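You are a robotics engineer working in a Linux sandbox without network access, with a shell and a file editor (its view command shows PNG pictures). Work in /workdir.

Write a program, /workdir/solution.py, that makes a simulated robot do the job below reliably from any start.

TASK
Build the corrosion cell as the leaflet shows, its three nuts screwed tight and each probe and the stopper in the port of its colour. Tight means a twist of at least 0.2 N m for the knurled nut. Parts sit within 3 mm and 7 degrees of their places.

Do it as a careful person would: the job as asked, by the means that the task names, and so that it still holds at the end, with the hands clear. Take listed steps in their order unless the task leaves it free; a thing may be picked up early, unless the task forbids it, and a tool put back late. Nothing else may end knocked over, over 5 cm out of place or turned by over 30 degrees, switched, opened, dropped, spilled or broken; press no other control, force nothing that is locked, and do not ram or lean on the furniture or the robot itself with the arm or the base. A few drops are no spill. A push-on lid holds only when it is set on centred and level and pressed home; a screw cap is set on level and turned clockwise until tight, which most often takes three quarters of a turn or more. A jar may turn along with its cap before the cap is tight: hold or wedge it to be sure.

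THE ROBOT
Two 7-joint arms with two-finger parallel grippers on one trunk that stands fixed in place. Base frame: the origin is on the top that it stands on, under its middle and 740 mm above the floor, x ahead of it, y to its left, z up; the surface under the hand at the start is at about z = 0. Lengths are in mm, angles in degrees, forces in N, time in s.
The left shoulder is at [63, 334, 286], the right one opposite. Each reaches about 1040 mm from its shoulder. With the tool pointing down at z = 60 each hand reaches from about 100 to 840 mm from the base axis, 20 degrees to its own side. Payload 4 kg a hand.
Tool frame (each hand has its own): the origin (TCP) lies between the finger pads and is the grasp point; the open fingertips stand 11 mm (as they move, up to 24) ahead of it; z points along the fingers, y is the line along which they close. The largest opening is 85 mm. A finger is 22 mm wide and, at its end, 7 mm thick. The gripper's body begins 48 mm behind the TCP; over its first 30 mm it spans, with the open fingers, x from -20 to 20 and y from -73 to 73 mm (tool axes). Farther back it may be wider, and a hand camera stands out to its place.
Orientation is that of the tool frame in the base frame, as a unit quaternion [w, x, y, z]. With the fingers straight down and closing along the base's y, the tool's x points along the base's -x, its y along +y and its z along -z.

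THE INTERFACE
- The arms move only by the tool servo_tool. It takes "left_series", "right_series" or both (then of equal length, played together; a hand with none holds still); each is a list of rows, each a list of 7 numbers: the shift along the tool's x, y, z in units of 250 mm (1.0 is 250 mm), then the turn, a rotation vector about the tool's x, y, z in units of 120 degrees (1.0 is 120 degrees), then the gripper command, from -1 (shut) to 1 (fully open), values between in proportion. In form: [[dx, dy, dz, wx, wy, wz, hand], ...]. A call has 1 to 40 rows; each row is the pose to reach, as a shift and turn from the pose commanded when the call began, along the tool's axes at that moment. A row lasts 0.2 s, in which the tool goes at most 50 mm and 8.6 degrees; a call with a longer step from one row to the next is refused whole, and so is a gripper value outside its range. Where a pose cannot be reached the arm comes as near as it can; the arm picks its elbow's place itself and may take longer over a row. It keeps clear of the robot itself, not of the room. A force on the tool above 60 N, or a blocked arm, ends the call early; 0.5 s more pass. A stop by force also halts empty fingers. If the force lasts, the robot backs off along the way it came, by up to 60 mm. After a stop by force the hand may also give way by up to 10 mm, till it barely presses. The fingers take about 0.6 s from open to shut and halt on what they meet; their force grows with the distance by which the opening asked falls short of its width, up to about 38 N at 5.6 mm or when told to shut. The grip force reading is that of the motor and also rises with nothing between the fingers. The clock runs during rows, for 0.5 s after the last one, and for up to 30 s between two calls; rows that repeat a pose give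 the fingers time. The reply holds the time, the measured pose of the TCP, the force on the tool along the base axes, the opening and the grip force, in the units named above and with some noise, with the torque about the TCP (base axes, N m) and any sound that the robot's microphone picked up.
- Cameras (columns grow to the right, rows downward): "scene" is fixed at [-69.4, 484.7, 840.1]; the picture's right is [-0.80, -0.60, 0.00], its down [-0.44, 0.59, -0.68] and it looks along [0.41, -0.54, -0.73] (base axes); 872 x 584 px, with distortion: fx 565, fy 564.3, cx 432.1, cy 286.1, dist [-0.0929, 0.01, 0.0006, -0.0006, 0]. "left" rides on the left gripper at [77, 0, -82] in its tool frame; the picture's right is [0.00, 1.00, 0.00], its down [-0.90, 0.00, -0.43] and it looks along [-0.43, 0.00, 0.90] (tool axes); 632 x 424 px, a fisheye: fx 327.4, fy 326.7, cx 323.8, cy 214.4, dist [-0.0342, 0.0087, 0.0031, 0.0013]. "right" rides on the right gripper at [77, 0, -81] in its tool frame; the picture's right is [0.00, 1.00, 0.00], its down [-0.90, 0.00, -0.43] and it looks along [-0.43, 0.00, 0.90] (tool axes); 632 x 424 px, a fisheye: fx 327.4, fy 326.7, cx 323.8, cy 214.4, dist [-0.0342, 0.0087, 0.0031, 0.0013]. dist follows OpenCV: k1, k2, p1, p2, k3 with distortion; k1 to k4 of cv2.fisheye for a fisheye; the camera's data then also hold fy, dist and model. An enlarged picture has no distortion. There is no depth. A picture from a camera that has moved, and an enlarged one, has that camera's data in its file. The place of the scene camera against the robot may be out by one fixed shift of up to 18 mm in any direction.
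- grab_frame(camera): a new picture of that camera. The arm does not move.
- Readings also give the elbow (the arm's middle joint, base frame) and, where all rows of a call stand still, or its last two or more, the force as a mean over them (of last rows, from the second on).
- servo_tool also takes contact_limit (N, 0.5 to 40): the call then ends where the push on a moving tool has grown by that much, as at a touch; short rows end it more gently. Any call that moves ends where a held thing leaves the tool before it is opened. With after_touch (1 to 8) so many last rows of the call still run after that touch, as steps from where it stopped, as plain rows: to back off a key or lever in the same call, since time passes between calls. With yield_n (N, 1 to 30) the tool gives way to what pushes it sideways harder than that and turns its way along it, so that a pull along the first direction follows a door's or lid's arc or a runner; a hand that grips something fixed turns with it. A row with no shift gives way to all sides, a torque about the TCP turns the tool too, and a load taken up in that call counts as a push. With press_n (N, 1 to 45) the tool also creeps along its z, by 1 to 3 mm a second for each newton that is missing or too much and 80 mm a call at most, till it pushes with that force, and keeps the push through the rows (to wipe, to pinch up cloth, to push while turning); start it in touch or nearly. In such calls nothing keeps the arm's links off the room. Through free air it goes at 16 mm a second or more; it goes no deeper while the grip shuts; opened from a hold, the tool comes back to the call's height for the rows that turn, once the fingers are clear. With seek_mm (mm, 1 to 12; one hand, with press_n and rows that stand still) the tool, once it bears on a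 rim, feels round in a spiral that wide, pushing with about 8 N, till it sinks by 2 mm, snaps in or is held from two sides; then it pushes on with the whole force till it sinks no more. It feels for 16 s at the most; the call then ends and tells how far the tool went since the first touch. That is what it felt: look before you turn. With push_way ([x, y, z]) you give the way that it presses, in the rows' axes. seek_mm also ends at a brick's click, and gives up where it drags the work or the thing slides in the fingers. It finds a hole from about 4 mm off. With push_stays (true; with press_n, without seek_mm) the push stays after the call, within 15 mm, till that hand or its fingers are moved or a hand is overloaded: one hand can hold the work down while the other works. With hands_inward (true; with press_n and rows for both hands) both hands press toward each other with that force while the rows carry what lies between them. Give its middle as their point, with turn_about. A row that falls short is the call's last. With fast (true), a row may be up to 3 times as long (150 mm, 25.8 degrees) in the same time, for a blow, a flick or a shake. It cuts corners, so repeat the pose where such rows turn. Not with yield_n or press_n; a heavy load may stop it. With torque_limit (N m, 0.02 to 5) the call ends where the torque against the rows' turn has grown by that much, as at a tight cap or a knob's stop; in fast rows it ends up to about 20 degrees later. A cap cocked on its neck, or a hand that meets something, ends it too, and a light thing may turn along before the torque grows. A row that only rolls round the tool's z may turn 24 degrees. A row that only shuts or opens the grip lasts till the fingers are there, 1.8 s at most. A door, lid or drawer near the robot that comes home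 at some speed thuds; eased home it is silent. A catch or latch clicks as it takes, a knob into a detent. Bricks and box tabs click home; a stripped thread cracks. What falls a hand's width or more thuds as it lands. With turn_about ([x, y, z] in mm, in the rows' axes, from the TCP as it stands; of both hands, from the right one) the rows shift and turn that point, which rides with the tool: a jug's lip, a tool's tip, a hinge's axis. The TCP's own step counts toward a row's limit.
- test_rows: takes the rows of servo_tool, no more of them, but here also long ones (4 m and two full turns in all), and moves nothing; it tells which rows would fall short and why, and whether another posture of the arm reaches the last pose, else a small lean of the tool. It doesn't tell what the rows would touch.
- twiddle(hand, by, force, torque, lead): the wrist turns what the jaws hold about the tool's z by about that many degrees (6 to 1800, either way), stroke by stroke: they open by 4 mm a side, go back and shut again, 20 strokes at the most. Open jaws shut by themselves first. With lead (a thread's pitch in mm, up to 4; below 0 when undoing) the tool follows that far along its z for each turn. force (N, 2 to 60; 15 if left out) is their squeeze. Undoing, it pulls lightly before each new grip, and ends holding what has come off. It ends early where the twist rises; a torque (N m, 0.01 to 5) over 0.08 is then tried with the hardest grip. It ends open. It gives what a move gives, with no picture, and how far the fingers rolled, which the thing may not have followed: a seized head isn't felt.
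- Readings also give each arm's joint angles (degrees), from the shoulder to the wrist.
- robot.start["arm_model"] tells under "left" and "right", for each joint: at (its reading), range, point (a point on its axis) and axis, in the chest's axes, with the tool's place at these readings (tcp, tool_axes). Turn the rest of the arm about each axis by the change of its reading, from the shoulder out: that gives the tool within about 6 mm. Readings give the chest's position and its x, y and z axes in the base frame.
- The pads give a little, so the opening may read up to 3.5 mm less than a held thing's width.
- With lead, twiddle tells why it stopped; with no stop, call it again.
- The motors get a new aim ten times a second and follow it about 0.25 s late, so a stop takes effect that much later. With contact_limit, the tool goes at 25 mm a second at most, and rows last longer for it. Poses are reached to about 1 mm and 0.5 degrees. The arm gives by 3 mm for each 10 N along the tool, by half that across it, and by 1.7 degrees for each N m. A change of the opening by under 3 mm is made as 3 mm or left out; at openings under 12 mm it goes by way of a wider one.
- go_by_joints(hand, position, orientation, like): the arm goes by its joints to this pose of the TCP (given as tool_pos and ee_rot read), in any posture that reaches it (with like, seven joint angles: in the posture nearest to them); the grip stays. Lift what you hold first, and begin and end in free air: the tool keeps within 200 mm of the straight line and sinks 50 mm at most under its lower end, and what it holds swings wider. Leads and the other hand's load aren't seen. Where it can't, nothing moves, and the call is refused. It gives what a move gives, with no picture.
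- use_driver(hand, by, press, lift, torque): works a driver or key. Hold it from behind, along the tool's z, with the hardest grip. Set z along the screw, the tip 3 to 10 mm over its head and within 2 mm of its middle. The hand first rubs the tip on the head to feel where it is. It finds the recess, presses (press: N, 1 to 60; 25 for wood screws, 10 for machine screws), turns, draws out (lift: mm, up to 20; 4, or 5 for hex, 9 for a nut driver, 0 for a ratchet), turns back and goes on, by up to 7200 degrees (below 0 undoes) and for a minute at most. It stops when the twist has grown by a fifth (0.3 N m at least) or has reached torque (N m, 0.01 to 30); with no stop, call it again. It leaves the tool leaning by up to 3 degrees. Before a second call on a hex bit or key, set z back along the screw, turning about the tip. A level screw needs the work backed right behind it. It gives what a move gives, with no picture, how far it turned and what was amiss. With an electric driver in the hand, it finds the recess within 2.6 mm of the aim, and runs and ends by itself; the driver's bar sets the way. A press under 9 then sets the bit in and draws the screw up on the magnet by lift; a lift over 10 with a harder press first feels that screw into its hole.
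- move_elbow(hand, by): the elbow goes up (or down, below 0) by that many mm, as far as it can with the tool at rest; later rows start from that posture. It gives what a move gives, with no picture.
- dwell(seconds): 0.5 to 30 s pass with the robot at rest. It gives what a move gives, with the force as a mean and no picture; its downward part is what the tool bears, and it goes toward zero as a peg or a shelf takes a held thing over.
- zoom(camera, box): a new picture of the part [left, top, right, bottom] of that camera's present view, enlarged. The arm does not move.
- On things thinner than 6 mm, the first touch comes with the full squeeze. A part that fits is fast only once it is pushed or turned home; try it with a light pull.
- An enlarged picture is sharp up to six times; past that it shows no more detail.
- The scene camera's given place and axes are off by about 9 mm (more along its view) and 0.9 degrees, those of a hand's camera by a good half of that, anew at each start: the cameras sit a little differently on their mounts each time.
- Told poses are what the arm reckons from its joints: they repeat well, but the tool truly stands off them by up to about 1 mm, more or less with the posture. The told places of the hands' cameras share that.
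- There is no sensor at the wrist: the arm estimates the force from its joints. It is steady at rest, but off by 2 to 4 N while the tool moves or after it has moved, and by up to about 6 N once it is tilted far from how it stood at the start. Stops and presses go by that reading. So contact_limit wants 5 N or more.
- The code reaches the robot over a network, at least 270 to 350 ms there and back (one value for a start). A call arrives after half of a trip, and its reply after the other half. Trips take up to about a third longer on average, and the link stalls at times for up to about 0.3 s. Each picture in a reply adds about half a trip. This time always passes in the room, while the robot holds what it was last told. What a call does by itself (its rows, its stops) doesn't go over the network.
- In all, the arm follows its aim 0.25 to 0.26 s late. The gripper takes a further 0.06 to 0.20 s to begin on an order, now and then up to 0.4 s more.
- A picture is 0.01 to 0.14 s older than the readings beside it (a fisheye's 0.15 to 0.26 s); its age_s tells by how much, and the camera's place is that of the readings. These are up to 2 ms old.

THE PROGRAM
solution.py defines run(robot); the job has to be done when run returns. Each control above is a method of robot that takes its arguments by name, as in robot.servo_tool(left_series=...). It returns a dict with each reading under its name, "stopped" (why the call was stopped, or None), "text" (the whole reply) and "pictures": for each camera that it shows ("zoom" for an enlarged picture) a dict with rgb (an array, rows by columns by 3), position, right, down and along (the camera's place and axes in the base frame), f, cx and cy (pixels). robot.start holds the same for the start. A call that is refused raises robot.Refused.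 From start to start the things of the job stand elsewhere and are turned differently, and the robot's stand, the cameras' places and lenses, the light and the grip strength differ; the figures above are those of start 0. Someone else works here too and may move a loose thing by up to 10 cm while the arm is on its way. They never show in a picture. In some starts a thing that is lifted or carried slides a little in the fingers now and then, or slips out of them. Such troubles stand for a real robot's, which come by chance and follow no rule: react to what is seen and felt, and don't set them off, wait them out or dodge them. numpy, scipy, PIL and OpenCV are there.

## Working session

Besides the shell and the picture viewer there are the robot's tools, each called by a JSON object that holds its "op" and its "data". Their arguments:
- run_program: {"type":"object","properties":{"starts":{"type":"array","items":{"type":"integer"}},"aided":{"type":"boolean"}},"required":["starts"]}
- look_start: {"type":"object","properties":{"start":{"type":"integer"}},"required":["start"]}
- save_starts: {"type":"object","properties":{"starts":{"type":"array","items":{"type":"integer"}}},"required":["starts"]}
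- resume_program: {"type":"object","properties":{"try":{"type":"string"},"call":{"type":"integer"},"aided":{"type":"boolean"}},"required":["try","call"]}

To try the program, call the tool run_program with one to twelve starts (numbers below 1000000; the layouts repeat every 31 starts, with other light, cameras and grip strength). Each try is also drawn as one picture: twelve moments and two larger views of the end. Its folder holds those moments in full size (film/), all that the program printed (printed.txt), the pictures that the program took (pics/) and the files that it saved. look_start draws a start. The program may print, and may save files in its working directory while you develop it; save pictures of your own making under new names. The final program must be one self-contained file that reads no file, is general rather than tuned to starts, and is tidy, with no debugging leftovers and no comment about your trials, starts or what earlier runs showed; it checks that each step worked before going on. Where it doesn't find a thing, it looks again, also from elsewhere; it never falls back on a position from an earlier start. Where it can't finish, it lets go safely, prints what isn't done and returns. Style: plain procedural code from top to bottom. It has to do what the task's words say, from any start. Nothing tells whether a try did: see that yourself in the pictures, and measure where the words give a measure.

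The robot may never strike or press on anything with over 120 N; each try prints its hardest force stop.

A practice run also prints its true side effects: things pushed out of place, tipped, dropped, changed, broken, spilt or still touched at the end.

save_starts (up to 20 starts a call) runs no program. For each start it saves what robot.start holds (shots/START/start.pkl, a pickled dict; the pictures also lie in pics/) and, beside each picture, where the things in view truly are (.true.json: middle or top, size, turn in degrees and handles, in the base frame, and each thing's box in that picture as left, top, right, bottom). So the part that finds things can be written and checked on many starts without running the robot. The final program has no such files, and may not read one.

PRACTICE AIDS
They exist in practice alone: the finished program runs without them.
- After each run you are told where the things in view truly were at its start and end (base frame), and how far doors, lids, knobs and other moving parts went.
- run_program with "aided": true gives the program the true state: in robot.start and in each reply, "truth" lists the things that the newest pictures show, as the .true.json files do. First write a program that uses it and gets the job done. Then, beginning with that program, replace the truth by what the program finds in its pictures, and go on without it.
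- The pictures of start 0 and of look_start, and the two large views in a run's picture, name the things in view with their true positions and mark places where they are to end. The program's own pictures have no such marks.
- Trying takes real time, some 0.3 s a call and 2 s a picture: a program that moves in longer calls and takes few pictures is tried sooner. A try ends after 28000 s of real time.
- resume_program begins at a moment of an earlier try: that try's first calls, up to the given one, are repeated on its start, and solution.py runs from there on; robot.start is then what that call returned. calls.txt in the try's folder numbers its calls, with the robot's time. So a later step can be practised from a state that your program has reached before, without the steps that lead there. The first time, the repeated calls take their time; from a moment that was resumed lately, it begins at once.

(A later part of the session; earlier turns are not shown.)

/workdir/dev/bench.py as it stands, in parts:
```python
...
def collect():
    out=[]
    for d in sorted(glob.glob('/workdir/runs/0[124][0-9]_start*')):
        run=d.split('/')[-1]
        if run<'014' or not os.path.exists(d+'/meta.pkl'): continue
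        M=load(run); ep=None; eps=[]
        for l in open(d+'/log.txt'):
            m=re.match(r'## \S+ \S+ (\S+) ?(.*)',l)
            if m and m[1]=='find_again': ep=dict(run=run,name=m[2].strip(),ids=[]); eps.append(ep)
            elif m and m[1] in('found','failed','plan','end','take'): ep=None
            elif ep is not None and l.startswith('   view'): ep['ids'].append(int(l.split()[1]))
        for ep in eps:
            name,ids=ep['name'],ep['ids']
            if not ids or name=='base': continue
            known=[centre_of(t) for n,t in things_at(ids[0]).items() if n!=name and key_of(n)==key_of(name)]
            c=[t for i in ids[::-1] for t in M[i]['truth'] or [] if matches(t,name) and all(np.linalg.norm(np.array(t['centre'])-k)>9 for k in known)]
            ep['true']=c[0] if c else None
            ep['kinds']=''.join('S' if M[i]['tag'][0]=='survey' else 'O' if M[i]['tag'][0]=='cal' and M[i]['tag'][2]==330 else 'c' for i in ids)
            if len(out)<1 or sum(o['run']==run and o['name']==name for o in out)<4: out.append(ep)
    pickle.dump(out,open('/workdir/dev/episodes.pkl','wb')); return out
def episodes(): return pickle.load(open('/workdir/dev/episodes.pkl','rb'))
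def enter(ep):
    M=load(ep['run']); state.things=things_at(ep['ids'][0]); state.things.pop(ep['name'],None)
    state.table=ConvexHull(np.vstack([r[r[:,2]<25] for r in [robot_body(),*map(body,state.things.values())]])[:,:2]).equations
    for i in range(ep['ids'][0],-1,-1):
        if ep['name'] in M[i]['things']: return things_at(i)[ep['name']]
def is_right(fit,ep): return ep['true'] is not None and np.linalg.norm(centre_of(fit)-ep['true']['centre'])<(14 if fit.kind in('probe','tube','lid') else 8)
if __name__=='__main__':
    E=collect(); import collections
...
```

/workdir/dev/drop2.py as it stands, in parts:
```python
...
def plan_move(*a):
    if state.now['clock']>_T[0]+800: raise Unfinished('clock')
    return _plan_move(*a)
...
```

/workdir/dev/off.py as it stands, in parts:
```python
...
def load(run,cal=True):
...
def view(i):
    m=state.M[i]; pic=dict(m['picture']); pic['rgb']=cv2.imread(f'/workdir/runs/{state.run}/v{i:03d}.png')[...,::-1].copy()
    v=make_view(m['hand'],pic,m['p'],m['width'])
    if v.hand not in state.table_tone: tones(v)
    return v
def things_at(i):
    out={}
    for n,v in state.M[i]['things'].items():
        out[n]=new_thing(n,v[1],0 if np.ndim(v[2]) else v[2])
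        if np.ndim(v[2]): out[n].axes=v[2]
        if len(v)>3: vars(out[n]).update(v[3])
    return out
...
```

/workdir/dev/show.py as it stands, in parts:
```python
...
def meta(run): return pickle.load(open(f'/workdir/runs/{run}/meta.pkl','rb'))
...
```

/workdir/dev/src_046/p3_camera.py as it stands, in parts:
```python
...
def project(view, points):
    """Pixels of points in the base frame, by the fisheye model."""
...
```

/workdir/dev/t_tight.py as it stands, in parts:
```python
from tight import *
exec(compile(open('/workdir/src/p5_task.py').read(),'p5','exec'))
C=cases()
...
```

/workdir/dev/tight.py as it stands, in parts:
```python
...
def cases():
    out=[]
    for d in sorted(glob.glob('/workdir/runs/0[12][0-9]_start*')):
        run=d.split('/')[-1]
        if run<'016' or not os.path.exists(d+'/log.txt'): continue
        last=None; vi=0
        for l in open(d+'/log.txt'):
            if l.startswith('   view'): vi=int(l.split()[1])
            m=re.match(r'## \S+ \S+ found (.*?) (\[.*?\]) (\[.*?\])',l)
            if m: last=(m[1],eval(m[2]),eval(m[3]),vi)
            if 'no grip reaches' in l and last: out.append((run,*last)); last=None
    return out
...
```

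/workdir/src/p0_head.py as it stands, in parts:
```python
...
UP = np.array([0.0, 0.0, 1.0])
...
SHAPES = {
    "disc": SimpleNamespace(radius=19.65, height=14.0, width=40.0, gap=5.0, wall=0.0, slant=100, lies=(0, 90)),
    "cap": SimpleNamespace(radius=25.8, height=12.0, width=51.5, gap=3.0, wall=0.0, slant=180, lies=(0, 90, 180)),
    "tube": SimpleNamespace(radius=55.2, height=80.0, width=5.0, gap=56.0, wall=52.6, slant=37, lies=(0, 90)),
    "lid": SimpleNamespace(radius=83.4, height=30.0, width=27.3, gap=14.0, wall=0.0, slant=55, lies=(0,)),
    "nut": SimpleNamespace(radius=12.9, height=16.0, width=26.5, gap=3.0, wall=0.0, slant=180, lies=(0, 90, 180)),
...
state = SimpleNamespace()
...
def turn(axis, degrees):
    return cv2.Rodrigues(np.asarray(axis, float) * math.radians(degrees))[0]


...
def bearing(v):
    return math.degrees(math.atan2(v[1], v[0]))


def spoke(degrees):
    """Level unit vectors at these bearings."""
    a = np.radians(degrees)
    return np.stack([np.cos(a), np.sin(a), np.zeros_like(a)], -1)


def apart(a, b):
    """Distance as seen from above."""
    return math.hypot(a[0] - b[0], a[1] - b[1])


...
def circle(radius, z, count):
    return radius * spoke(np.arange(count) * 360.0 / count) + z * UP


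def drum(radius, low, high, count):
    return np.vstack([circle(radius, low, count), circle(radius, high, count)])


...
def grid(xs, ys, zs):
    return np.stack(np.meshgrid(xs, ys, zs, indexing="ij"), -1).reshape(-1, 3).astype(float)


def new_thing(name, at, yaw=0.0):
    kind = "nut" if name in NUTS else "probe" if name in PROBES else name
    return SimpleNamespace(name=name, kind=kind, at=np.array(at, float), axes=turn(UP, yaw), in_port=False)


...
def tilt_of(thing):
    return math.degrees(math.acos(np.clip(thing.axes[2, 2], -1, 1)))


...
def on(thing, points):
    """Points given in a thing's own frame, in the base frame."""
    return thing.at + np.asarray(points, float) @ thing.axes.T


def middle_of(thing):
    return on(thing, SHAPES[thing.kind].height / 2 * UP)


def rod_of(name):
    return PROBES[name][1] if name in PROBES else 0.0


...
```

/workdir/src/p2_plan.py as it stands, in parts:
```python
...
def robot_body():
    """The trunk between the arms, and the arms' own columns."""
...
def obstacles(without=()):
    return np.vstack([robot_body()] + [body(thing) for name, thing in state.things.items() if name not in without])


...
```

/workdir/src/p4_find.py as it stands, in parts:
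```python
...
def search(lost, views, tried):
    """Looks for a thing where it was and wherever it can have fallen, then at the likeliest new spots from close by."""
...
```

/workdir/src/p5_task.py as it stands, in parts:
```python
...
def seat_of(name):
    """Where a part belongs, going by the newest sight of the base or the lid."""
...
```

{"op": "run_program", "data": {"starts": [279,280,282,284,286,288,290,293,295,297], "aided": true}}

```text
start 279: the program ran to its end; ended at 906 s after 373 calls; force stops 0; side effects: none; picture: runs/048_start279/film.png
truly, at the start (base frame, mm): cell base middle [326.0, -121.0, 61.0], turned 25.0 degrees; polished sample disc middle [212.0, 123.0, 7.0], turned 100.0 degrees; masking cap middle [154.0, -48.0, 6.0], turned -12.0 degrees; cell tube middle [312.0, 328.0, 40.0], turned 136.0 degrees; cell lid middle [358.0, 111.0, 15.0], turned -6.0 degrees; graphite electrode middle [408.0, -304.0, 84.0], turned -168.0 degrees; graphite electrode middle [378.0, -413.0, 84.0], turned -168.0 degrees; gas tube middle [368.0, -364.0, 82.0], turned -168.0 degrees; temperature probe middle [429.0, -402.0, 88.0], turned -168.0 degrees; port stopper middle [357.0, -315.0, 105.0], turned -168.0 degrees; reference electrode middle [419.0, -353.0, 72.0], turned -168.0 degrees; knurled nut middle [115.0, -154.0, 8.0], turned -13.0 degrees; knurled nut middle [254.0, -298.0, 8.0], turned 35.0 degrees; knurled nut middle [145.0, -401.0, 8.0], turned 45.0 degrees; leaflet middle [609.0, -209.0, 133.0], turned -89.0 degrees; electrode holder middle [393.0, -359.0, 50.0], turned -78.0 degrees
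truly, at the end (base frame, mm): cell base middle [326.0, -121.0, 61.0], turned 25.0 degrees; polished sample disc middle [325.0, -121.0, 21.0], turned -164.0 degrees; masking cap middle [324.0, -121.0, 25.0], turned 44.0 degrees; cell tube middle [330.0, -124.0, 58.0], turned -4.0 degrees; cell lid middle [358.0, 111.0, 15.0], turned -6.0 degrees; graphite electrode middle [408.0, -304.0, 84.0], turned -168.0 degrees; graphite electrode middle [378.0, -413.0, 84.0], turned -168.0 degrees; gas tube middle [368.0, -364.0, 82.0], turned -168.0 degrees; temperature probe middle [429.0, -402.0, 88.0], turned -168.0 degrees; port stopper middle [357.0, -315.0, 105.0], turned -168.0 degrees; reference electrode middle [419.0, -353.0, 72.0], turned -168.0 degrees; knurled nut middle [115.0, -154.0, 8.0], turned -13.0 degrees; knurled nut middle [254.0, -298.0, 8.0], turned 35.0 degrees; knurled nut middle [145.0, -401.0, 8.0], turned 45.0 degrees; electrode holder middle [393.0, -359.0, 50.0], turned -78.0 degrees; steel coupon middle [308.0, -865.0, 116.0], turned -89.0 degrees
disc cell: found [348.0, -98.0, 24.0] 8 0.87 true [([348.0, -98.0, 24.0], 9)]; ok disc 263
cap cell: found [326.0, -168.0, 26.0] 4 0.85 true [([325.0, -167.0, 26.0], 4)]; ok cap 208
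tube cell: FAILED tube the tube is nowhere to be seen

start 280: the program ran to its end; ended at 1715 s after 703 calls; force stops 0; side effects: none; picture: runs/048_start280/film.png
truly, at the start (base frame, mm): cell base middle [324.0, 163.0, 61.0], turned -23.0 degrees; polished sample disc middle [254.0, 546.0, 7.0], turned -86.0 degrees; masking cap middle [108.0, 520.0, 6.0], turned 48.0 degrees; cell tube middle [224.0, 366.0, 40.0], turned -55.0 degrees; cell lid middle [454.0, 487.0, 15.0], turned -54.0 degrees; graphite electrode middle [311.0, -36.0, 84.0], turned -149.0 degrees; graphite electrode middle [318.0, -148.0, 84.0], turned -149.0 degrees; gas tube middle [293.0, -105.0, 82.0], turned -149.0 degrees; temperature probe middle [363.0, -121.0, 88.0], turned -149.0 degrees; port stopper middle [267.0, -63.0, 105.0], turned -149.0 degrees; reference electrode middle [337.0, -78.0, 72.0], turned -149.0 degrees; knurled nut middle [168.0, 222.0, 8.0], turned 26.0 degrees; knurled nut middle [466.0, 66.0, 8.0], turned -97.0 degrees; knurled nut middle [115.0, 2.0, 8.0], turned 29.0 degrees; leaflet middle [604.0, 85.0, 133.0], turned -90.0 degrees; electrode holder middle [315.0, -92.0, 50.0], turned -59.0 degrees
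truly, at the end (base frame, mm): cell base middle [324.0, 163.0, 61.0], turned -23.0 degrees; masking cap middle [325.0, 163.0, 25.0], turned -126.0 degrees; cell tube middle [325.0, 164.0, 54.0], turned 57.0 degrees; cell lid middle [308.0, 168.0, 130.0], turned -22.0 degrees; graphite electrode middle [311.0, -36.0, 84.0], turned -149.0 degrees; graphite electrode middle [318.0, -148.0, 84.0], turned -149.0 degrees; gas tube middle [293.0, -105.0, 82.0], turned -149.0 degrees; temperature probe middle [363.0, -121.0, 88.0], turned -149.0 degrees; port stopper middle [267.0, -63.0, 105.0], turned -149.0 degrees; reference electrode middle [337.0, -78.0, 72.0], turned -149.0 degrees; knurled nut middle [168.0, 222.0, 8.0], turned 26.0 degrees; knurled nut middle [466.0, 66.0, 8.0], turned -97.0 degrees; knurled nut middle [115.0, 2.0, 8.0], turned 29.0 degrees; steel coupon middle [309.0, -565.0, 116.0], turned -89.0 degrees; steel coupon middle [370.0, -564.0, 116.0], turned -91.0 degrees; steel coupon middle [249.0, -564.0, 116.0], turned -89.0 degrees
found [252.0, 550.0, 7.0] 0 0.85 true [([252.0, 549.0, 7.0], 0)]; disc cell: found [342.0, 162.0, 25.0] 0 0.83 true [([341.0, 162.0, 25.0], 0)]; ok disc 315
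found [137.0, -214.0, 6.0] 0 0.95 true [([136.0, -213.0, 6.0], 0)]; cap cell: found [331.0, 190.0, 28.0] 18 0.89 true [([329.0, 190.0, 28.0], 19)]; found [331.0, 189.0, 29.0] 18 0.90 true [([330.0, 189.0, 28.0], 19)]; ok cap 529
tube cell: found [415.0, 111.0, 52.0] 12 0.54 true [([413.0, 111.0, 51.0], 12)]; ok tube 253
lid cell: FAILED lid the lid is nowhere to be seen

start 282: the program ran to its end; ended at 862 s after 365 calls; force stops 0; side effects: none; picture: runs/048_start282/film.png
truly, at the start (base frame, mm): cell base middle [295.0, -236.0, 61.0], turned -72.0 degrees; polished sample disc middle [261.0, 159.0, 7.0], turned 77.0 degrees; masking cap middle [358.0, 117.0, 6.0], turned 12.0 degrees; cell tube middle [152.0, -1.0, 40.0], turned -7.0 degrees; cell lid middle [536.0, 61.0, 15.0], turned -54.0 degrees; graphite electrode middle [303.0, -404.0, 84.0], turned -170.0 degrees; graphite electrode middle [270.0, -512.0, 84.0], turned -170.0 degrees; gas tube middle [261.0, -463.0, 82.0], turned -170.0 degrees; temperature probe middle [321.0, -503.0, 88.0], turned -170.0 degrees; port stopper middle [252.0, -413.0, 105.0], turned -170.0 degrees; reference electrode middle [312.0, -453.0, 72.0], turned -170.0 degrees; knurled nut middle [98.0, -463.0, 8.0], turned 102.0 degrees; knurled nut middle [440.0, -338.0, 8.0], turned 79.0 degrees; knurled nut middle [93.0, -220.0, 8.0], turned -69.0 degrees; electrode holder middle [287.0, -458.0, 50.0], turned -80.0 degrees; leaflet middle [601.0, -324.0, 133.0], turned -90.0 degrees
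truly, at the end (base frame, mm): cell base middle [295.0, -236.0, 61.0], turned -72.0 degrees; polished sample disc middle [296.0, -236.0, 21.0], turned 72.0 degrees; masking cap middle [295.0, -236.0, 25.0], turned 6.0 degrees; cell tube middle [295.0, -235.0, 54.0], turned -56.0 degrees; cell lid middle [536.0, 61.0, 15.0], turned -54.0 degrees; graphite electrode middle [303.0, -404.0, 84.0], turned -170.0 degrees; graphite electrode middle [270.0, -512.0, 84.0], turned -170.0 degrees; gas tube middle [261.0, -463.0, 82.0], turned -170.0 degrees; temperature probe middle [321.0, -503.0, 88.0], turned -170.0 degrees; port stopper middle [252.0, -413.0, 105.0], turned -170.0 degrees; reference electrode middle [312.0, -453.0, 72.0], turned -170.0 degrees; knurled nut middle [98.0, -463.0, 8.0], turned 102.0 degrees; knurled nut middle [440.0, -338.0, 8.0], turned 79.0 degrees; knurled nut middle [93.0, -220.0, 8.0], turned -69.0 degrees; electrode holder middle [287.0, -458.0, 50.0], turned -80.0 degrees
disc cell: found [306.0, -231.0, 26.0] 1 0.84 true [([307.0, -231.0, 25.0], 0)]; ok disc 211
cap cell: found [275.0, -228.0, 29.0] 19 0.89 true [([274.0, -229.0, 29.0], 20)]; ok cap 228
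tube cell: FAILED tube the tube is nowhere to be seen

start 284: the program ran to its end; ended at 1301 s after 547 calls; force stops 0; side effects: none; picture: runs/048_start284/film.png
truly, at the start (base frame, mm): cell base middle [296.0, 93.0, 61.0], turned -89.0 degrees; polished sample disc middle [362.0, 513.0, 7.0], turned 15.0 degrees; masking cap middle [242.0, 495.0, 6.0], turned 146.0 degrees; cell tube middle [43.0, 150.0, 40.0], turned 179.0 degrees; cell lid middle [505.0, 346.0, 15.0], turned 108.0 degrees; graphite electrode middle [344.0, -56.0, 84.0], turned -177.0 degrees; graphite electrode middle [297.0, -158.0, 84.0], turned -177.0 degrees; gas tube middle [295.0, -108.0, 82.0], turned -177.0 degrees; temperature probe middle [349.0, -156.0, 88.0], turned -177.0 degrees; port stopper middle [292.0, -58.0, 105.0], turned -177.0 degrees; reference electrode middle [347.0, -106.0, 72.0], turned -177.0 degrees; knurled nut middle [219.0, -221.0, 8.0], turned 27.0 degrees; knurled nut middle [442.0, 38.0, 8.0], turned 91.0 degrees; knurled nut middle [194.0, -58.0, 8.0], turned -141.0 degrees; leaflet middle [595.0, -74.0, 133.0], turned -87.0 degrees; electrode holder middle [321.0, -107.0, 50.0], turned -87.0 degrees
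truly, at the end (base frame, mm): cell base middle [297.0, 93.0, 61.0], turned -90.0 degrees; polished sample disc middle [297.0, 92.0, 21.0], turned -69.0 degrees; masking cap middle [296.0, 93.0, 25.0], turned -118.0 degrees; cell tube middle [297.0, 90.0, 58.0], turned 159.0 degrees; cell lid middle [505.0, 346.0, 15.0], turned 108.0 degrees; graphite electrode middle [344.0, -56.0, 84.0], turned -177.0 degrees; graphite electrode middle [297.0, -158.0, 84.0], turned -177.0 degrees; gas tube middle [295.0, -108.0, 82.0], turned -177.0 degrees; temperature probe middle [349.0, -156.0, 88.0], turned -177.0 degrees; port stopper middle [292.0, -58.0, 105.0], turned -177.0 degrees; reference electrode middle [347.0, -106.0, 72.0], turned -177.0 degrees; knurled nut middle [219.0, -221.0, 8.0], turned 27.0 degrees; knurled nut middle [442.0, 38.0, 8.0], turned 91.0 degrees; knurled nut middle [194.0, -58.0, 8.0], turned -141.0 degrees; steel coupon middle [309.0, -665.0, 116.0], turned -89.0 degrees; steel coupon middle [370.0, -664.0, 116.0], turned -91.0 degrees
disc cell: found [265.0, 99.0, 25.0] 9 0.85 true [([265.0, 98.0, 24.0], 10)]; ok disc 262
cap cell: found [266.0, 129.0, 27.0] 176 0.89 true [([266.0, 128.0, 26.0], 176)]; found [297.0, 93.0, 21.0] 0 0.74 true [([297.0, 92.0, 21.0], 0)]; found [226.0, -303.0, 6.0] 0 0.93 true [([226.0, -303.0, 6.0], 0)]; ok cap 617
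tube cell: FAILED tube the tube is nowhere to be seen

start 286: the program ran to its end; ended at 1584 s after 662 calls; force stops 0; side effects: none; picture: runs/048_start286/film.png
truly, at the start (base frame, mm): cell base middle [341.0, 172.0, 61.0], turned 155.0 degrees; polished sample disc middle [126.0, 410.0, 7.0], turned -115.0 degrees; masking cap middle [291.0, 446.0, 6.0], turned 26.0 degrees; cell tube middle [59.0, 137.0, 40.0], turned 75.0 degrees; cell lid middle [522.0, 450.0, 15.0], turned 53.0 degrees; graphite electrode middle [316.0, -64.0, 84.0], turned -166.0 degrees; graphite electrode middle [289.0, -174.0, 84.0], turned -166.0 degrees; gas tube middle [277.0, -125.0, 82.0], turned -166.0 degrees; temperature probe middle [340.0, -162.0, 88.0], turned -166.0 degrees; port stopper middle [266.0, -77.0, 105.0], turned -166.0 degrees; reference electrode middle [328.0, -113.0, 72.0], turned -166.0 degrees; knurled nut middle [438.0, -37.0, 8.0], turned 63.0 degrees; knurled nut middle [174.0, -9.0, 8.0], turned -77.0 degrees; knurled nut middle [129.0, -129.0, 8.0], turned -100.0 degrees; electrode holder middle [303.0, -119.0, 50.0], turned -76.0 degrees; leaflet middle [588.0, -28.0, 133.0], turned -84.0 degrees
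truly, at the end (base frame, mm): cell base middle [341.0, 172.0, 61.0], turned 155.0 degrees; masking cap middle [341.0, 172.0, 25.0], turned -59.0 degrees; cell tube middle [341.0, 173.0, 54.0], turned 18.0 degrees; cell lid middle [374.0, 177.0, 128.0], turned 154.0 degrees; graphite electrode middle [316.0, -64.0, 84.0], turned -166.0 degrees; graphite electrode middle [289.0, -174.0, 84.0], turned -166.0 degrees; gas tube middle [277.0, -125.0, 82.0], turned -166.0 degrees; temperature probe middle [340.0, -162.0, 88.0], turned -166.0 degrees; port stopper middle [266.0, -77.0, 105.0], turned -166.0 degrees; reference electrode middle [328.0, -113.0, 72.0], turned -166.0 degrees; knurled nut middle [438.0, -37.0, 8.0], turned 63.0 degrees; knurled nut middle [174.0, -9.0, 8.0], turned -77.0 degrees; knurled nut middle [129.0, -129.0, 8.0], turned -100.0 degrees; steel coupon middle [309.0, -665.0, 116.0], turned -89.0 degrees; steel coupon middle [370.0, -664.0, 116.0], turned -91.0 degrees; steel coupon middle [249.0, -664.0, 116.0], turned -89.0 degrees
disc cell: found [272.0, 187.0, 26.0] 13 0.81 true [([273.0, 187.0, 25.0], 13)]; ok disc 325
found [279.0, 455.0, 6.0] 0 0.90 true [([279.0, 455.0, 6.0], 0)]; cap cell: found [311.0, 251.0, 24.0] 173 0.87 true [([311.0, 251.0, 23.0], 173)]; found [479.0, -217.0, 6.0] 0 0.91 true [([479.0, -217.0, 6.0], 0)]; ok cap 545
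found [97.0, 144.0, 40.0] 0 0.48 true [([97.0, 144.0, 40.0], 0)]; ok tube 161
lid cell: FAILED lid the lid is nowhere to be seen

start 288: the program ran to its end; ended at 1104 s after 420 calls; force stops 0; side effects: none; picture: runs/048_start288/film.png
truly, at the start (base frame, mm): cell base middle [283.0, -1.0, 61.0], turned 177.0 degrees; polished sample disc middle [233.0, 148.0, 7.0], turned -86.0 degrees; masking cap middle [131.0, 138.0, 6.0], turned -67.0 degrees; cell tube middle [331.0, 264.0, 40.0], turned -22.0 degrees; cell lid middle [524.0, 249.0, 15.0], turned 91.0 degrees; graphite electrode middle [387.0, -218.0, 84.0], turned 176.0 degrees; graphite electrode middle [329.0, -315.0, 84.0], turned 176.0 degrees; gas tube middle [332.0, -265.0, 82.0], turned 176.0 degrees; temperature probe middle [381.0, -318.0, 88.0], turned 176.0 degrees; port stopper middle [335.0, -215.0, 105.0], turned 176.0 degrees; reference electrode middle [384.0, -268.0, 72.0], turned 176.0 degrees; knurled nut middle [405.0, 146.0, 8.0], turned -27.0 degrees; knurled nut middle [426.0, -98.0, 8.0], turned 134.0 degrees; knurled nut middle [249.0, -317.0, 8.0], turned 72.0 degrees; electrode holder middle [358.0, -267.0, 50.0], turned -94.0 degrees; leaflet middle [564.0, -104.0, 133.0], turned -88.0 degrees
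truly, at the end (base frame, mm): cell base middle [283.0, -1.0, 61.0], turned 177.0 degrees; polished sample disc middle [283.0, -1.0, 21.0], turned 33.0 degrees; masking cap middle [381.0, -30.0, 15.0], turned -129.0 degrees; cell tube middle [284.0, -2.0, 54.0], turned -79.0 degrees; cell lid middle [524.0, 249.0, 15.0], turned 91.0 degrees; graphite electrode middle [387.0, -218.0, 84.0], turned 176.0 degrees; graphite electrode middle [329.0, -315.0, 84.0], turned 176.0 degrees; gas tube middle [332.0, -265.0, 82.0], turned 176.0 degrees; temperature probe middle [381.0, -318.0, 88.0], turned 176.0 degrees; port stopper middle [335.0, -215.0, 105.0], turned 176.0 degrees; reference electrode middle [384.0, -268.0, 72.0], turned 176.0 degrees; knurled nut middle [405.0, 146.0, 8.0], turned -27.0 degrees; knurled nut middle [426.0, -98.0, 8.0], turned 134.0 degrees; knurled nut middle [249.0, -317.0, 8.0], turned 72.0 degrees; steel coupon middle [308.0, -765.0, 116.0], turned -89.0 degrees; steel coupon middle [370.0, -764.0, 116.0], turned -91.0 degrees
disc cell: found [341.0, -9.0, 28.0] 1 0.86 true [([341.0, -9.0, 27.0], 180)]; ok disc 212
cap cell: found [381.0, -31.0, 15.0] 164 0.64 true [([381.0, -30.0, 15.0], 159)]; FAILED cap no grip reaches the cap
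tube cell: FAILED tube the tube is nowhere to be seen

start 290: the program ran to its end; ended at 1075 s after 461 calls; force stops 0; side effects: none; picture: runs/048_start290/film.png
truly, at the start (base frame, mm): cell base middle [235.0, 211.0, 61.0], turned -66.0 degrees; polished sample disc middle [276.0, 564.0, 7.0], turned -126.0 degrees; masking cap middle [320.0, 381.0, 6.0], turned -164.0 degrees; cell tube middle [137.0, 534.0, 40.0], turned -91.0 degrees; cell lid middle [487.0, 392.0, 15.0], turned -76.0 degrees; graphite electrode middle [318.0, 22.0, 84.0], turned 158.0 degrees; graphite electrode middle [232.0, -51.0, 84.0], turned 158.0 degrees; gas tube middle [251.0, -5.0, 82.0], turned 158.0 degrees; temperature probe middle [281.0, -70.0, 88.0], turned 158.0 degrees; port stopper middle [270.0, 42.0, 105.0], turned 158.0 degrees; reference electrode middle [299.0, -24.0, 72.0], turned 158.0 degrees; knurled nut middle [371.0, -158.0, 8.0], turned -123.0 degrees; knurled nut middle [205.0, -171.0, 8.0], turned -27.0 degrees; knurled nut middle [99.0, -127.0, 8.0], turned -120.0 degrees; electrode holder middle [275.0, -14.0, 50.0], turned -112.0 degrees; leaflet middle [596.0, -20.0, 133.0], turned -86.0 degrees
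truly, at the end (base frame, mm): cell base middle [235.0, 211.0, 61.0], turned -66.0 degrees; polished sample disc middle [236.0, 212.0, 21.0], turned 65.0 degrees; cell tube middle [236.0, 212.0, 54.0], turned 163.0 degrees; cell lid middle [100.0, 164.0, 30.0], turned -65.0 degrees; graphite electrode middle [318.0, 22.0, 84.0], turned 158.0 degrees; graphite electrode middle [232.0, -51.0, 84.0], turned 158.0 degrees; gas tube middle [251.0, -5.0, 82.0], turned 158.0 degrees; temperature probe middle [281.0, -70.0, 88.0], turned 158.0 degrees; port stopper middle [270.0, 42.0, 105.0], turned 158.0 degrees; reference electrode middle [299.0, -24.0, 72.0], turned 158.0 degrees; knurled nut middle [371.0, -158.0, 8.0], turned -123.0 degrees; knurled nut middle [205.0, -171.0, 8.0], turned -27.0 degrees; knurled nut middle [99.0, -127.0, 8.0], turned -120.0 degrees; steel coupon middle [309.0, -615.0, 116.0], turned -89.0 degrees; steel coupon middle [370.0, -614.0, 116.0], turned -91.0 degrees; steel coupon middle [249.0, -614.0, 116.0], turned -89.0 degrees
disc cell: found [206.0, 194.0, 24.0] 8 0.86 true [([206.0, 195.0, 24.0], 172)]; ok disc 299
cap cell: found [145.0, 169.0, 15.0] 160 0.90 true [([144.0, 169.0, 15.0], 160)]; FAILED cap no grip reaches the cap
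tube cell: found [232.0, 223.0, 59.0] 5 0.31 true [([236.0, 217.0, 59.0], 5)]; ok tube 279
lid cell: found [93.0, 160.0, 28.0] 12 0.94 true [([100.0, 164.0, 30.0], 12)]; FAILED lid no grip reaches the lid

start 293: the program ran to its end; ended at 1494 s after 572 calls; force stops 0; side effects: none; picture: runs/048_start293/film.png
truly, at the start (base frame, mm): cell base middle [277.0, -112.0, 61.0], turned 7.0 degrees; polished sample disc middle [120.0, 202.0, 7.0], turned 41.0 degrees; masking cap middle [199.0, 203.0, 6.0], turned -114.0 degrees; cell tube middle [124.0, 74.0, 40.0], turned 7.0 degrees; cell lid middle [373.0, 123.0, 15.0], turned -104.0 degrees; graphite electrode middle [363.0, -347.0, 84.0], turned 180.0 degrees; graphite electrode middle [311.0, -447.0, 84.0], turned 180.0 degrees; gas tube middle [311.0, -397.0, 82.0], turned 180.0 degrees; temperature probe middle [363.0, -447.0, 88.0], turned 180.0 degrees; port stopper middle [311.0, -347.0, 105.0], turned 180.0 degrees; reference electrode middle [363.0, -397.0, 72.0], turned 180.0 degrees; knurled nut middle [446.0, -398.0, 8.0], turned 94.0 degrees; knurled nut middle [214.0, -360.0, 8.0], turned -14.0 degrees; knurled nut middle [141.0, -214.0, 8.0], turned 68.0 degrees; electrode holder middle [337.0, -397.0, 50.0], turned -90.0 degrees; leaflet middle [612.0, -223.0, 133.0], turned -91.0 degrees
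truly, at the end (base frame, mm): cell base middle [277.0, -112.0, 61.0], turned 7.0 degrees; polished sample disc middle [277.0, -112.0, 21.0], turned 114.0 degrees; masking cap middle [224.0, -15.0, 14.0], turned -148.0 degrees; cell tube middle [277.0, -111.0, 54.0], turned -50.0 degrees; cell lid middle [285.0, -114.0, 136.0], turned 6.0 degrees; graphite electrode middle [363.0, -347.0, 84.0], turned 180.0 degrees; graphite electrode middle [311.0, -447.0, 84.0], turned 180.0 degrees; gas tube middle [311.0, -397.0, 82.0], turned 180.0 degrees; temperature probe middle [363.0, -447.0, 88.0], turned 180.0 degrees; port stopper middle [311.0, -347.0, 105.0], turned 180.0 degrees; reference electrode middle [363.0, -397.0, 72.0], turned 180.0 degrees; knurled nut middle [446.0, -398.0, 8.0], turned 94.0 degrees; knurled nut middle [214.0, -360.0, 8.0], turned -14.0 degrees; knurled nut middle [141.0, -214.0, 8.0], turned 68.0 degrees; electrode holder middle [337.0, -397.0, 50.0], turned -90.0 degrees; steel coupon middle [308.0, -865.0, 116.0], turned -89.0 degrees
disc cell: found [280.0, -148.0, 24.0] 8 0.90 true [([280.0, -149.0, 23.0], 8)]; ok disc 282
cap cell: found [224.0, -15.0, 15.0] 161 0.84 true [([224.0, -15.0, 14.0], 161)]; FAILED cap no grip reaches the cap
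tube cell: found [305.0, -217.0, 51.0] 12 0.61 true [([305.0, -217.0, 51.0], 12)]; ok tube 246
lid cell: FAILED lid the lid is nowhere to be seen

start 295: the program ran to its end; ended at 1631 s after 626 calls; force stops 0; side effects: none; picture: runs/048_start295/film.png
truly, at the start (base frame, mm): cell base middle [299.0, 10.0, 61.0], turned -88.0 degrees; polished sample disc middle [109.0, 104.0, 7.0], turned 85.0 degrees; masking cap middle [205.0, 435.0, 6.0], turned -82.0 degrees; cell tube middle [232.0, 262.0, 40.0], turned -166.0 degrees; cell lid middle [454.0, 276.0, 15.0], turned -126.0 degrees; graphite electrode middle [374.0, -140.0, 84.0], turned 177.0 degrees; graphite electrode middle [317.0, -237.0, 84.0], turned 177.0 degrees; gas tube middle [319.0, -187.0, 82.0], turned 177.0 degrees; temperature probe middle [369.0, -240.0, 88.0], turned 177.0 degrees; port stopper middle [322.0, -137.0, 105.0], turned 177.0 degrees; reference electrode middle [371.0, -190.0, 72.0], turned 177.0 degrees; knurled nut middle [387.0, -347.0, 8.0], turned 19.0 degrees; knurled nut middle [251.0, -328.0, 8.0], turned -80.0 degrees; knurled nut middle [459.0, -14.0, 8.0], turned -171.0 degrees; leaflet middle [604.0, -74.0, 133.0], turned -88.0 degrees; electrode holder middle [345.0, -189.0, 50.0], turned -93.0 degrees
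truly, at the end (base frame, mm): cell base middle [299.0, 10.0, 61.0], turned -88.0 degrees; polished sample disc middle [298.0, 10.0, 21.0], turned 78.0 degrees; masking cap middle [341.0, -70.0, 20.0], turned -159.0 degrees; cell tube middle [299.0, 10.0, 54.0], turned -138.0 degrees; cell lid middle [312.0, -1.0, 131.0], turned -89.0 degrees; graphite electrode middle [374.0, -140.0, 84.0], turned 177.0 degrees; graphite electrode middle [317.0, -238.0, 84.0], turned 177.0 degrees; gas tube middle [319.0, -188.0, 82.0], turned 177.0 degrees; temperature probe middle [369.0, -240.0, 88.0], turned 177.0 degrees; port stopper middle [322.0, -138.0, 105.0], turned 177.0 degrees; reference electrode middle [371.0, -190.0, 72.0], turned 177.0 degrees; knurled nut middle [387.0, -347.0, 8.0], turned 19.0 degrees; knurled nut middle [251.0, -328.0, 8.0], turned -80.0 degrees; knurled nut middle [459.0, -14.0, 8.0], turned -171.0 degrees; steel coupon middle [309.0, -715.0, 116.0], turned -89.0 degrees; steel coupon middle [370.0, -714.0, 116.0], turned -91.0 degrees
found [108.0, 102.0, 9.0] 2 0.86 true [([108.0, 102.0, 7.0], 0)]; found [157.0, 87.0, 21.0] 90 0.80 true [([157.0, 87.0, 20.0], 90)]; found [179.0, 116.0, 8.0] 1 0.85 true [([179.0, 116.0, 7.0], 0)]; ok disc 484
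found [276.0, 372.0, 6.0] 0 0.93 true [([275.0, 372.0, 6.0], 0)]; cap cell: found [328.0, -56.0, 25.0] 171 0.89 true [([328.0, -56.0, 24.0], 170)]; FAILED cap no grip reaches the cap
tube cell: found [273.0, -14.0, 60.0] 8 0.44 true [([272.0, -13.0, 60.0], 7)]; ok tube 232
lid cell: FAILED lid the lid is nowhere to be seen

start 297: the program ran to its end; ended at 1134 s after 484 calls; force stops 0; side effects: none; picture: runs/048_start297/film.png
truly, at the start (base frame, mm): cell base middle [338.0, -136.0, 61.0], turned 137.0 degrees; polished sample disc middle [115.0, -37.0, 7.0], turned 118.0 degrees; masking cap middle [-55.0, -71.0, 6.0], turned -42.0 degrees; cell tube middle [61.0, -143.0, 40.0], turned 113.0 degrees; cell lid middle [194.0, 108.0, 15.0], turned 79.0 degrees; graphite electrode middle [472.0, -254.0, 84.0], turned -144.0 degrees; graphite electrode middle [488.0, -365.0, 84.0], turned -144.0 degrees; gas tube middle [459.0, -325.0, 82.0], turned -144.0 degrees; temperature probe middle [530.0, -335.0, 88.0], turned -144.0 degrees; port stopper middle [430.0, -284.0, 105.0], turned -144.0 degrees; reference electrode middle [501.0, -295.0, 72.0], turned -144.0 degrees; knurled nut middle [426.0, -451.0, 8.0], turned -132.0 degrees; knurled nut middle [242.0, -264.0, 8.0], turned -40.0 degrees; knurled nut middle [517.0, -203.0, 8.0], turned -51.0 degrees; leaflet middle [586.0, -40.0, 133.0], turned -47.0 degrees; electrode holder middle [480.0, -310.0, 50.0], turned -54.0 degrees
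truly, at the end (base frame, mm): cell base middle [338.0, -136.0, 61.0], turned 137.0 degrees; polished sample disc middle [338.0, -137.0, 21.0], turned 85.0 degrees; masking cap middle [338.0, -136.0, 25.0], turned 147.0 degrees; cell tube middle [338.0, -136.0, 54.0], turned 118.0 degrees; cell lid middle [194.0, 108.0, 15.0], turned 79.0 degrees; graphite electrode middle [472.0, -254.0, 84.0], turned -144.0 degrees; graphite electrode middle [488.0, -365.0, 84.0], turned -144.0 degrees; gas tube middle [459.0, -325.0, 82.0], turned -144.0 degrees; temperature probe middle [530.0, -335.0, 88.0], turned -144.0 degrees; port stopper middle [430.0, -284.0, 105.0], turned -144.0 degrees; reference electrode middle [501.0, -295.0, 72.0], turned -144.0 degrees; knurled nut middle [426.0, -451.0, 8.0], turned -132.0 degrees; knurled nut middle [242.0, -264.0, 8.0], turned -40.0 degrees; knurled nut middle [517.0, -203.0, 8.0], turned -51.0 degrees
disc cell: found [350.0, -142.0, 25.0] 0 0.85 true [([349.0, -142.0, 25.0], 0)]; ok disc 269
cap cell: found [382.0, -245.0, 14.0] 163 0.87 true [([382.0, -245.0, 14.0], 162)]; ok cap 457
tube cell: FAILED tube the tube is nowhere to be seen
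```

```bash
cd /workdir; cat > dev/t_slips.py <<'E'
import glob,re,pickle,numpy as np,collections
C=collections.Counter()
for f in sorted(glob.glob('/workdir/runs/0[1-9]*_start*/log.txt')):
    run=f.split('/')[-2]
    if run<'014': continue
    tag=None; goal=None; L=open(f).read().split('\n')
    for i,l in enumerate(L):
        m=re.match(r'## (\S+) \S+ (gripped|lifted|carry|over|enter|touch|take|stand|turned) ([a-z ]+[a-z])',l)
        if m: tag=(m[2],m[3])
        m=re.match(r'## \S+ \S+ plan .*goal=.* at=\[(.*?)\].*seat=(\w+)',l)
        if m: goal=np.array(eval(m[1])); seat=m[2]
        if 'held thing left' in l:
            p=np.array(eval(re.search(r'\[.*?\]',l)[0])); d=np.hypot(*(p-goal)[:2])
            after=[x for x in L[i:i+400] if re.match(r'## \S+ \S+ (found|failed|end)',x)][:1]
            key=(tag[1].split()[-1],tag[0],'near' if d<90 and seat=='True' else 'far'); C[key]+=1
            if key[2]=='near': print(run,tag,'d=%.0f z=%.0f'%(d,p[2]),[a[:110] for a in after])
for k in sorted(C): print(k,C[k])
print(sum(C.values()))
E
python3 dev/t_slips.py
```

```text
Traceback (most recent call last):
  File "/workdir/dev/t_slips.py", line 13, in <module>
    p=np.array(eval(re.search(r'\[.*?\]',l)[0])); d=np.hypot(*(p-goal)[:2])
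                                                               ~^~~~~
TypeError: unsupported operand type(s) for -: 'float' and 'NoneType'
```

```bash
cd /workdir && sed -i "s/m=re.match(r'## \\\\S+ \\\\S+ plan .\*goal=.\* at=/m=re.match(r'## \\\\S+ \\\\S+ plan .*goal=.*at=/" dev/t_slips.py && sed -i "s/    if run<'014': continue/    if run<'016': continue/" dev/t_slips.py && sed -i "s/if 'held thing left' in l:/if 'held thing left' in l and goal is not None:/" dev/t_slips.py && python3 dev/t_slips.py
```

```text
018_start78 ('carry', 'disc') d=0 z=137 ['## 560 676 found disc [272.42, 18.45, 18.41] [-0.16, 0.06, 0.98] 0.82']
018_start79 ('carry', 'cap') d=49 z=164 ['## 389 581 found cap [327.93, 243.58, 0.0] [0.0, 0.0, 1.0] 0.95']
018_start80 ('carry', 'disc') d=1 z=138 ['## 360 520 found disc [352.19, -166.27, 17.13] [0.06, -0.12, 0.99] 0.82']
020_start124 ('touch', 'temperature probe') d=25 z=182 ['## 1772 1767 found temperature probe [318.04, -156.9, 104.11] [0.0, 0.0, 1.0] 0.73']
021_start165 ('over', 'cap') d=1 z=109 ['## 443 612 found cap [287.35, -29.64, 24.47] [0.24, 0.26, 0.93] 0.92']
021_start166 ('carry', 'disc') d=1 z=138 ['## 355 529 found disc [246.83, 206.88, 18.59] [-0.01, -0.0, 1.0] 0.85']
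021_start168 ('carry', 'disc') d=40 z=152 ['## 356 527 found disc [345.31, 95.0, 14.0] [0.0, 0.0, 1.0] 0.79']
026_start161 ('carry', 'tube') d=57 z=221 ['## 305 254 found tube [294.26, 222.51, 0.0] [0.0, 0.0, 1.0] 0.48']
040_start192 ('carry', 'tube') d=72 z=220 ['## 586 797 found tube [328.01, 27.38, 14.88] [0.21, -0.05, 0.98] 0.37']
040_start203 ('carry', 'disc') d=0 z=168 ['## 488 699 found disc [310.74, 108.1, 18.89] [-0.01, -0.0, 1.0] 0.86']
047_start260 ('gripped', 'second nut') d=47 z=242 ['## 1470 1275 found second nut [243.74, -4.29, 104.75] [0.0, 0.0, 1.0] 0.83']
('cap', 'carry', 'far') 1
('cap', 'carry', 'near') 1
('cap', 'enter', 'far') 1
('cap', 'gripped', 'far') 4
('cap', 'over', 'far') 1
('cap', 'over', 'near') 1
('disc', 'carry', 'far') 5
('disc', 'carry', 'near') 5
('disc', 'gripped', 'far') 9
('electrode', 'carry', 'far') 2
('electrode', 'gripped', 'far') 2
('lid', 'carry', 'far') 9
('lid', 'gripped', 'far') 3
('nut', 'carry', 'far') 10
('nut', 'gripped', 'far') 13
('nut', 'gripped', 'near') 1
('nut', 'over', 'far') 1
('probe', 'touch', 'near') 1
('tube', 'carry', 'far') 2
('tube', 'carry', 'near') 2
('tube', 'gripped', 'far') 2
76
```

```bash
cd /workdir && export OMP_NUM_THREADS=1 && sed -i "s#'/workdir/runs/0\[124\]\[0-9\]_start\*'#'/workdir/runs/0[1245][0-9]_start*'#" dev/bench.py && timeout 500 python3 dev/bench.py | head -1 | cut -c1-400; cat > dev/t_see.py <<'E'
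from bench import *
E=[e for e in episodes() if e['run'].startswith('048')]
ims=[]
for run,name in (('288','cap'),('290','cap'),('295','cap'),('290','lid'),('280','lid'),('295','lid'),('286','lid'),('279','tube')):
    ep=[e for e in E if e['run'].endswith(run) and e['name']==name][-1]; enter(ep)
    i=[i for i,k in zip(ep['ids'],ep['kinds']) if k==('c' if name=='cap' or run=='290' else 'O')][0]; v=view(i); uv=project(v,np.array([ep['true']['centre']]))[0].astype(int)
    im=cv2.getRectSubPix(v.picture['rgb'][...,::-1].copy(),(300,300),(float(uv[0]),float(uv[1]))); ims.append(cv2.resize(im,(400,400)))
    print(run,name,ep['true'])
cv2.imwrite('/workdir/pics/m.png',np.vstack([np.hstack(ims[:4]),np.hstack(ims[4:])]))
E
cd dev && python3 t_see.py
```

```text
375 Counter({('nut', True): 80, ('disc', True): 62, ('cap', True): 57, ('tube', True): 52, ('lid', True): 39, ('nut', False): 18, ('graphite electrode', True): 14, ('reference electrode', True): 13, ('temperature probe', True): 13, ('port stopper', True): 13, ('gas tube', True): 5, ('temperature probe', False): 4, ('cap', False): 2, ('tube', False): 1, ('reference electrode', False): 1, ('graphite
288 cap {'name': 'masking cap', 'centre': [381.0, -30.0, 15.0], 'size': [51.0, 51.0, 12.0], 'yaw': -129.0, 'tilt': 159, 'foot_top_z': [-4.0, 34.0]}
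290 cap {'name': 'masking cap', 'centre': [144.0, 169.0, 15.0], 'size': [51.0, 51.0, 12.0], 'yaw': 28.0, 'tilt': 160, 'foot_top_z': [0.0, 30.0]}
295 cap {'name': 'masking cap', 'centre': [328.0, -56.0, 24.0], 'size': [51.0, 51.0, 12.0], 'yaw': -151.0, 'tilt': 170, 'foot_top_z': [13.0, 35.0]}
290 lid {'name': 'cell lid', 'centre': [100.0, 164.0, 30.0], 'size': [166.0, 149.0, 30.0], 'yaw': -65.0, 'tilt': 12, 'foot_top_z': [0.0, 59.0]}
280 lid {'name': 'cell lid', 'centre': [308.0, 168.0, 130.0], 'size': [166.0, 149.0, 30.0], 'yaw': -22.0, 'tilt': 19, 'foot_top_z': [91.0, 169.0]}
295 lid {'name': 'cell lid', 'centre': [312.0, -1.0, 131.0], 'size': [166.0, 149.0, 30.0], 'yaw': -89.0, 'tilt': 16, 'foot_top_z': [85.0, 176.0]}
286 lid {'name': 'cell lid', 'centre': [374.0, 177.0, 128.0], 'size': [166.0, 149.0, 30.0], 'yaw': 154.0, 'tilt': 14, 'foot_top_z': [94.0, 162.0]}
279 tube {'name': 'cell tube', 'centre': [330.0, -124.0, 58.0], 'size': [109.0, 109.0, 80.0], 'yaw': -4.0, 'tilt': 5, 'foot_top_z': [12.0, 104.0]}
```

View /workdir/pics/m.png

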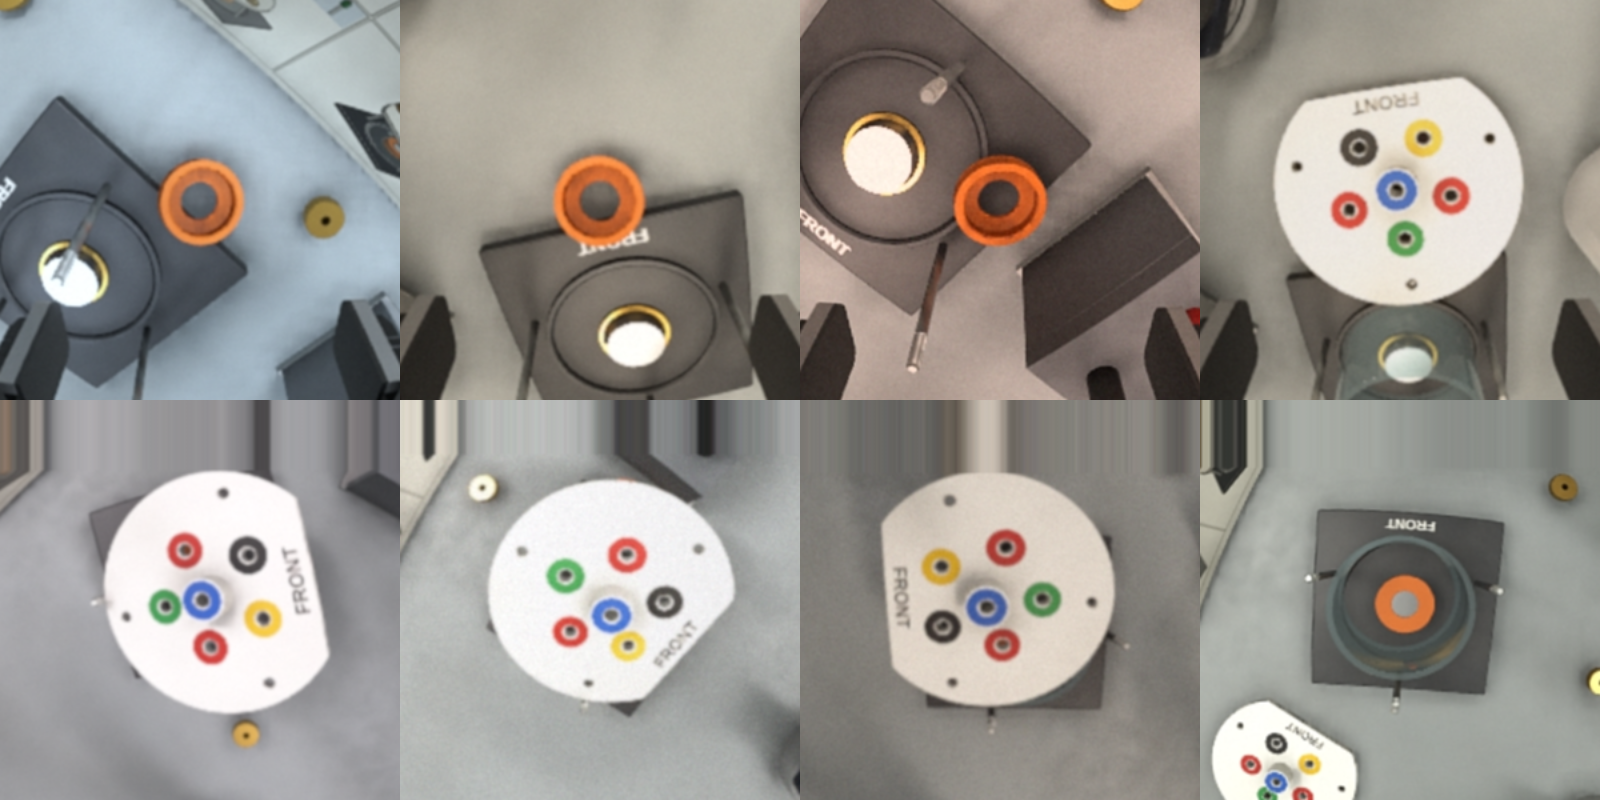

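```bash
cd /workdir && export OMP_NUM_THREADS=1 && cat > dev/nogrip.py <<'E'
# states in which no grip was found
from bench import *
exec(compile(open('/workdir/src/p5_task.py').read(),'p5','exec'))
def cases():
    out=[]
    for d in sorted(glob.glob('/workdir/runs/0[1245][0-9]_start*')):
        run=d.split('/')[-1]
        if run<'018' or not os.path.exists(d+'/meta.pkl'): continue
        found={}; iv=0
        for l in open(d+'/log.txt'):
            if l.startswith('   view'): iv=int(l.split()[1])
            m=re.match(r'## \S+ \S+ found (.*?) (\[.*?\]) (\[.*?\])',l)
            if m: found[m[1]]=(np.array(eval(m[2])),np.array(eval(m[3])),iv)
            m=re.match(r'## \S+ \S+ failed (.*?) no grip',l)
            if m and m[1] in found: out.append((run,m[1],*found[m[1]]))
    return out
def setup(c):
    run,name,at,axis,iv=c; load(run); state.things=things_at(iv); axis=axis/np.linalg.norm(axis)
    t=new_thing(name,at); t.axes=turn(spoke(bearing(axis)+90),math.degrees(math.acos(axis[2])))@turn(UP,bearing(axis)); state.things[name]=t
    first=next(i for i,m in enumerate(state.M) if m['tag'][0] in('take','study'))
    state.table=ConvexHull(np.vstack([r[r[:,2]<25] for r in [robot_body(),*map(body,things_at(first).values())]])[:,:2]).equations
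    state.studs={name:90.0}; state.cell=['base']+[n for n,x in state.things.items() if n not in('base',name) and apart(x.at,state.things['base'].at)<75]
    return t
def sketch(t,size=330,extra=()):
    im=np.full((size,size,3),255,np.uint8); c=middle_of(t); k=1.0
    P=lambda q:(int(size/2+k*(c[1]-q[1])),int(size/2+k*(c[0]-q[0])))
    for r in obstacles([t.name]):
        if r[2]<270: cv2.circle(im,P(r),max(1,int(r[3]*k)),(int(255-min(r[2],120)*2),100,int(min(r[2],120)*2)),1)
    s=SHAPES[t.kind]
    for q in on(t,np.vstack([drum(s.radius,0,s.height,24),grid([0],[0],np.arange(-rod_of(t.name),0,3))])): cv2.circle(im,P(q),1,(0,0,0),-1)
    for a,b in extra: cv2.arrowedLine(im,P(a),P(b),(0,160,0),2)
    return im
if __name__=='__main__':
    C=cases(); ims=[]
    for k,c in enumerate(C):
        t=setup(c); t0=time.time(); p=plan_move(c[1],seat_of(c[1]),())
        print(k,c[0],c[1],middle_of(t).round(),round(tilt_of(t)),'plan' if p else None,'%.0fs'%(time.time()-t0),flush=True)
        im=sketch(t); cv2.putText(im,f'{k} {c[1][-9:]} {"OK" if p else ""}',(3,14),0,0.5,(0,0,0)); ims.append(im)
    while len(ims)%6: ims.append(ims[0]*0)
    cv2.imwrite('/workdir/pics/m.png',np.vstack([np.hstack(ims[i:i+6]) for i in range(0,len(ims),6)]))
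E
cd dev && timeout 570 python3 nogrip.py
```

```text
0 020_start124 reference electrode [ 489. -292.    8.] 90 None 16s
1 020_start124 port stopper [ 341. -295.   13.] 92 None 20s
2 020_start126 reference electrode [ 24. -57.  10.] 88 plan 2s
3 020_start126 port stopper [524. -53.  26.] 105 None 21s
4 020_start129 reference electrode [285.  -9.  11.] 87 None 0s
5 020_start129 first graphite electrode [357.  -2.  10.] 85 plan 8s
6 020_start129 port stopper [353. -34.  10.] 81 None 41s
7 020_start132 first graphite electrode [ 429. -124.   11.] 85 plan 7s
8 020_start134 reference electrode [ 352. -115.   26.] 77 None 6s
9 020_start134 port stopper [ 527. -104.    9.] 92 None 23s
10 020_start137 reference electrode [ 409. -111.   10.] 87 plan 26s
11 020_start137 first graphite electrode [240.   8.  11.] 85 plan 1s
12 020_start137 port stopper [485.  39.   8.] 90 None 37s
13 020_start137 temperature probe [493. -61.  10.] 82 None 39s
14 020_start140 reference electrode [483. -22.  10.] 88 plan 40s
15 020_start140 port stopper [525. -24.  28.] 91 None 24s
16 020_start140 temperature probe [275. -95.  10.] 84 plan 11s
17 047_start260 port stopper [ -1. -60.  10.] 89 None 26s
18 047_start265 third nut [ 378. -160.   16.] 76 None 29s
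19 047_start267 port stopper [277. -80.  22.] 90 None 29s
20 048_start288 cap [381. -31.  15.] 164 None 52s
21 048_start290 cap [145. 169.  15.] 160 None 4s
22 048_start290 lid [ 93. 160.  28.] 11 None 0s
23 048_start293 cap [224. -15.  15.] 161 None 37s
24 048_start295 cap [328. -56.  25.] 171 None 62s
```

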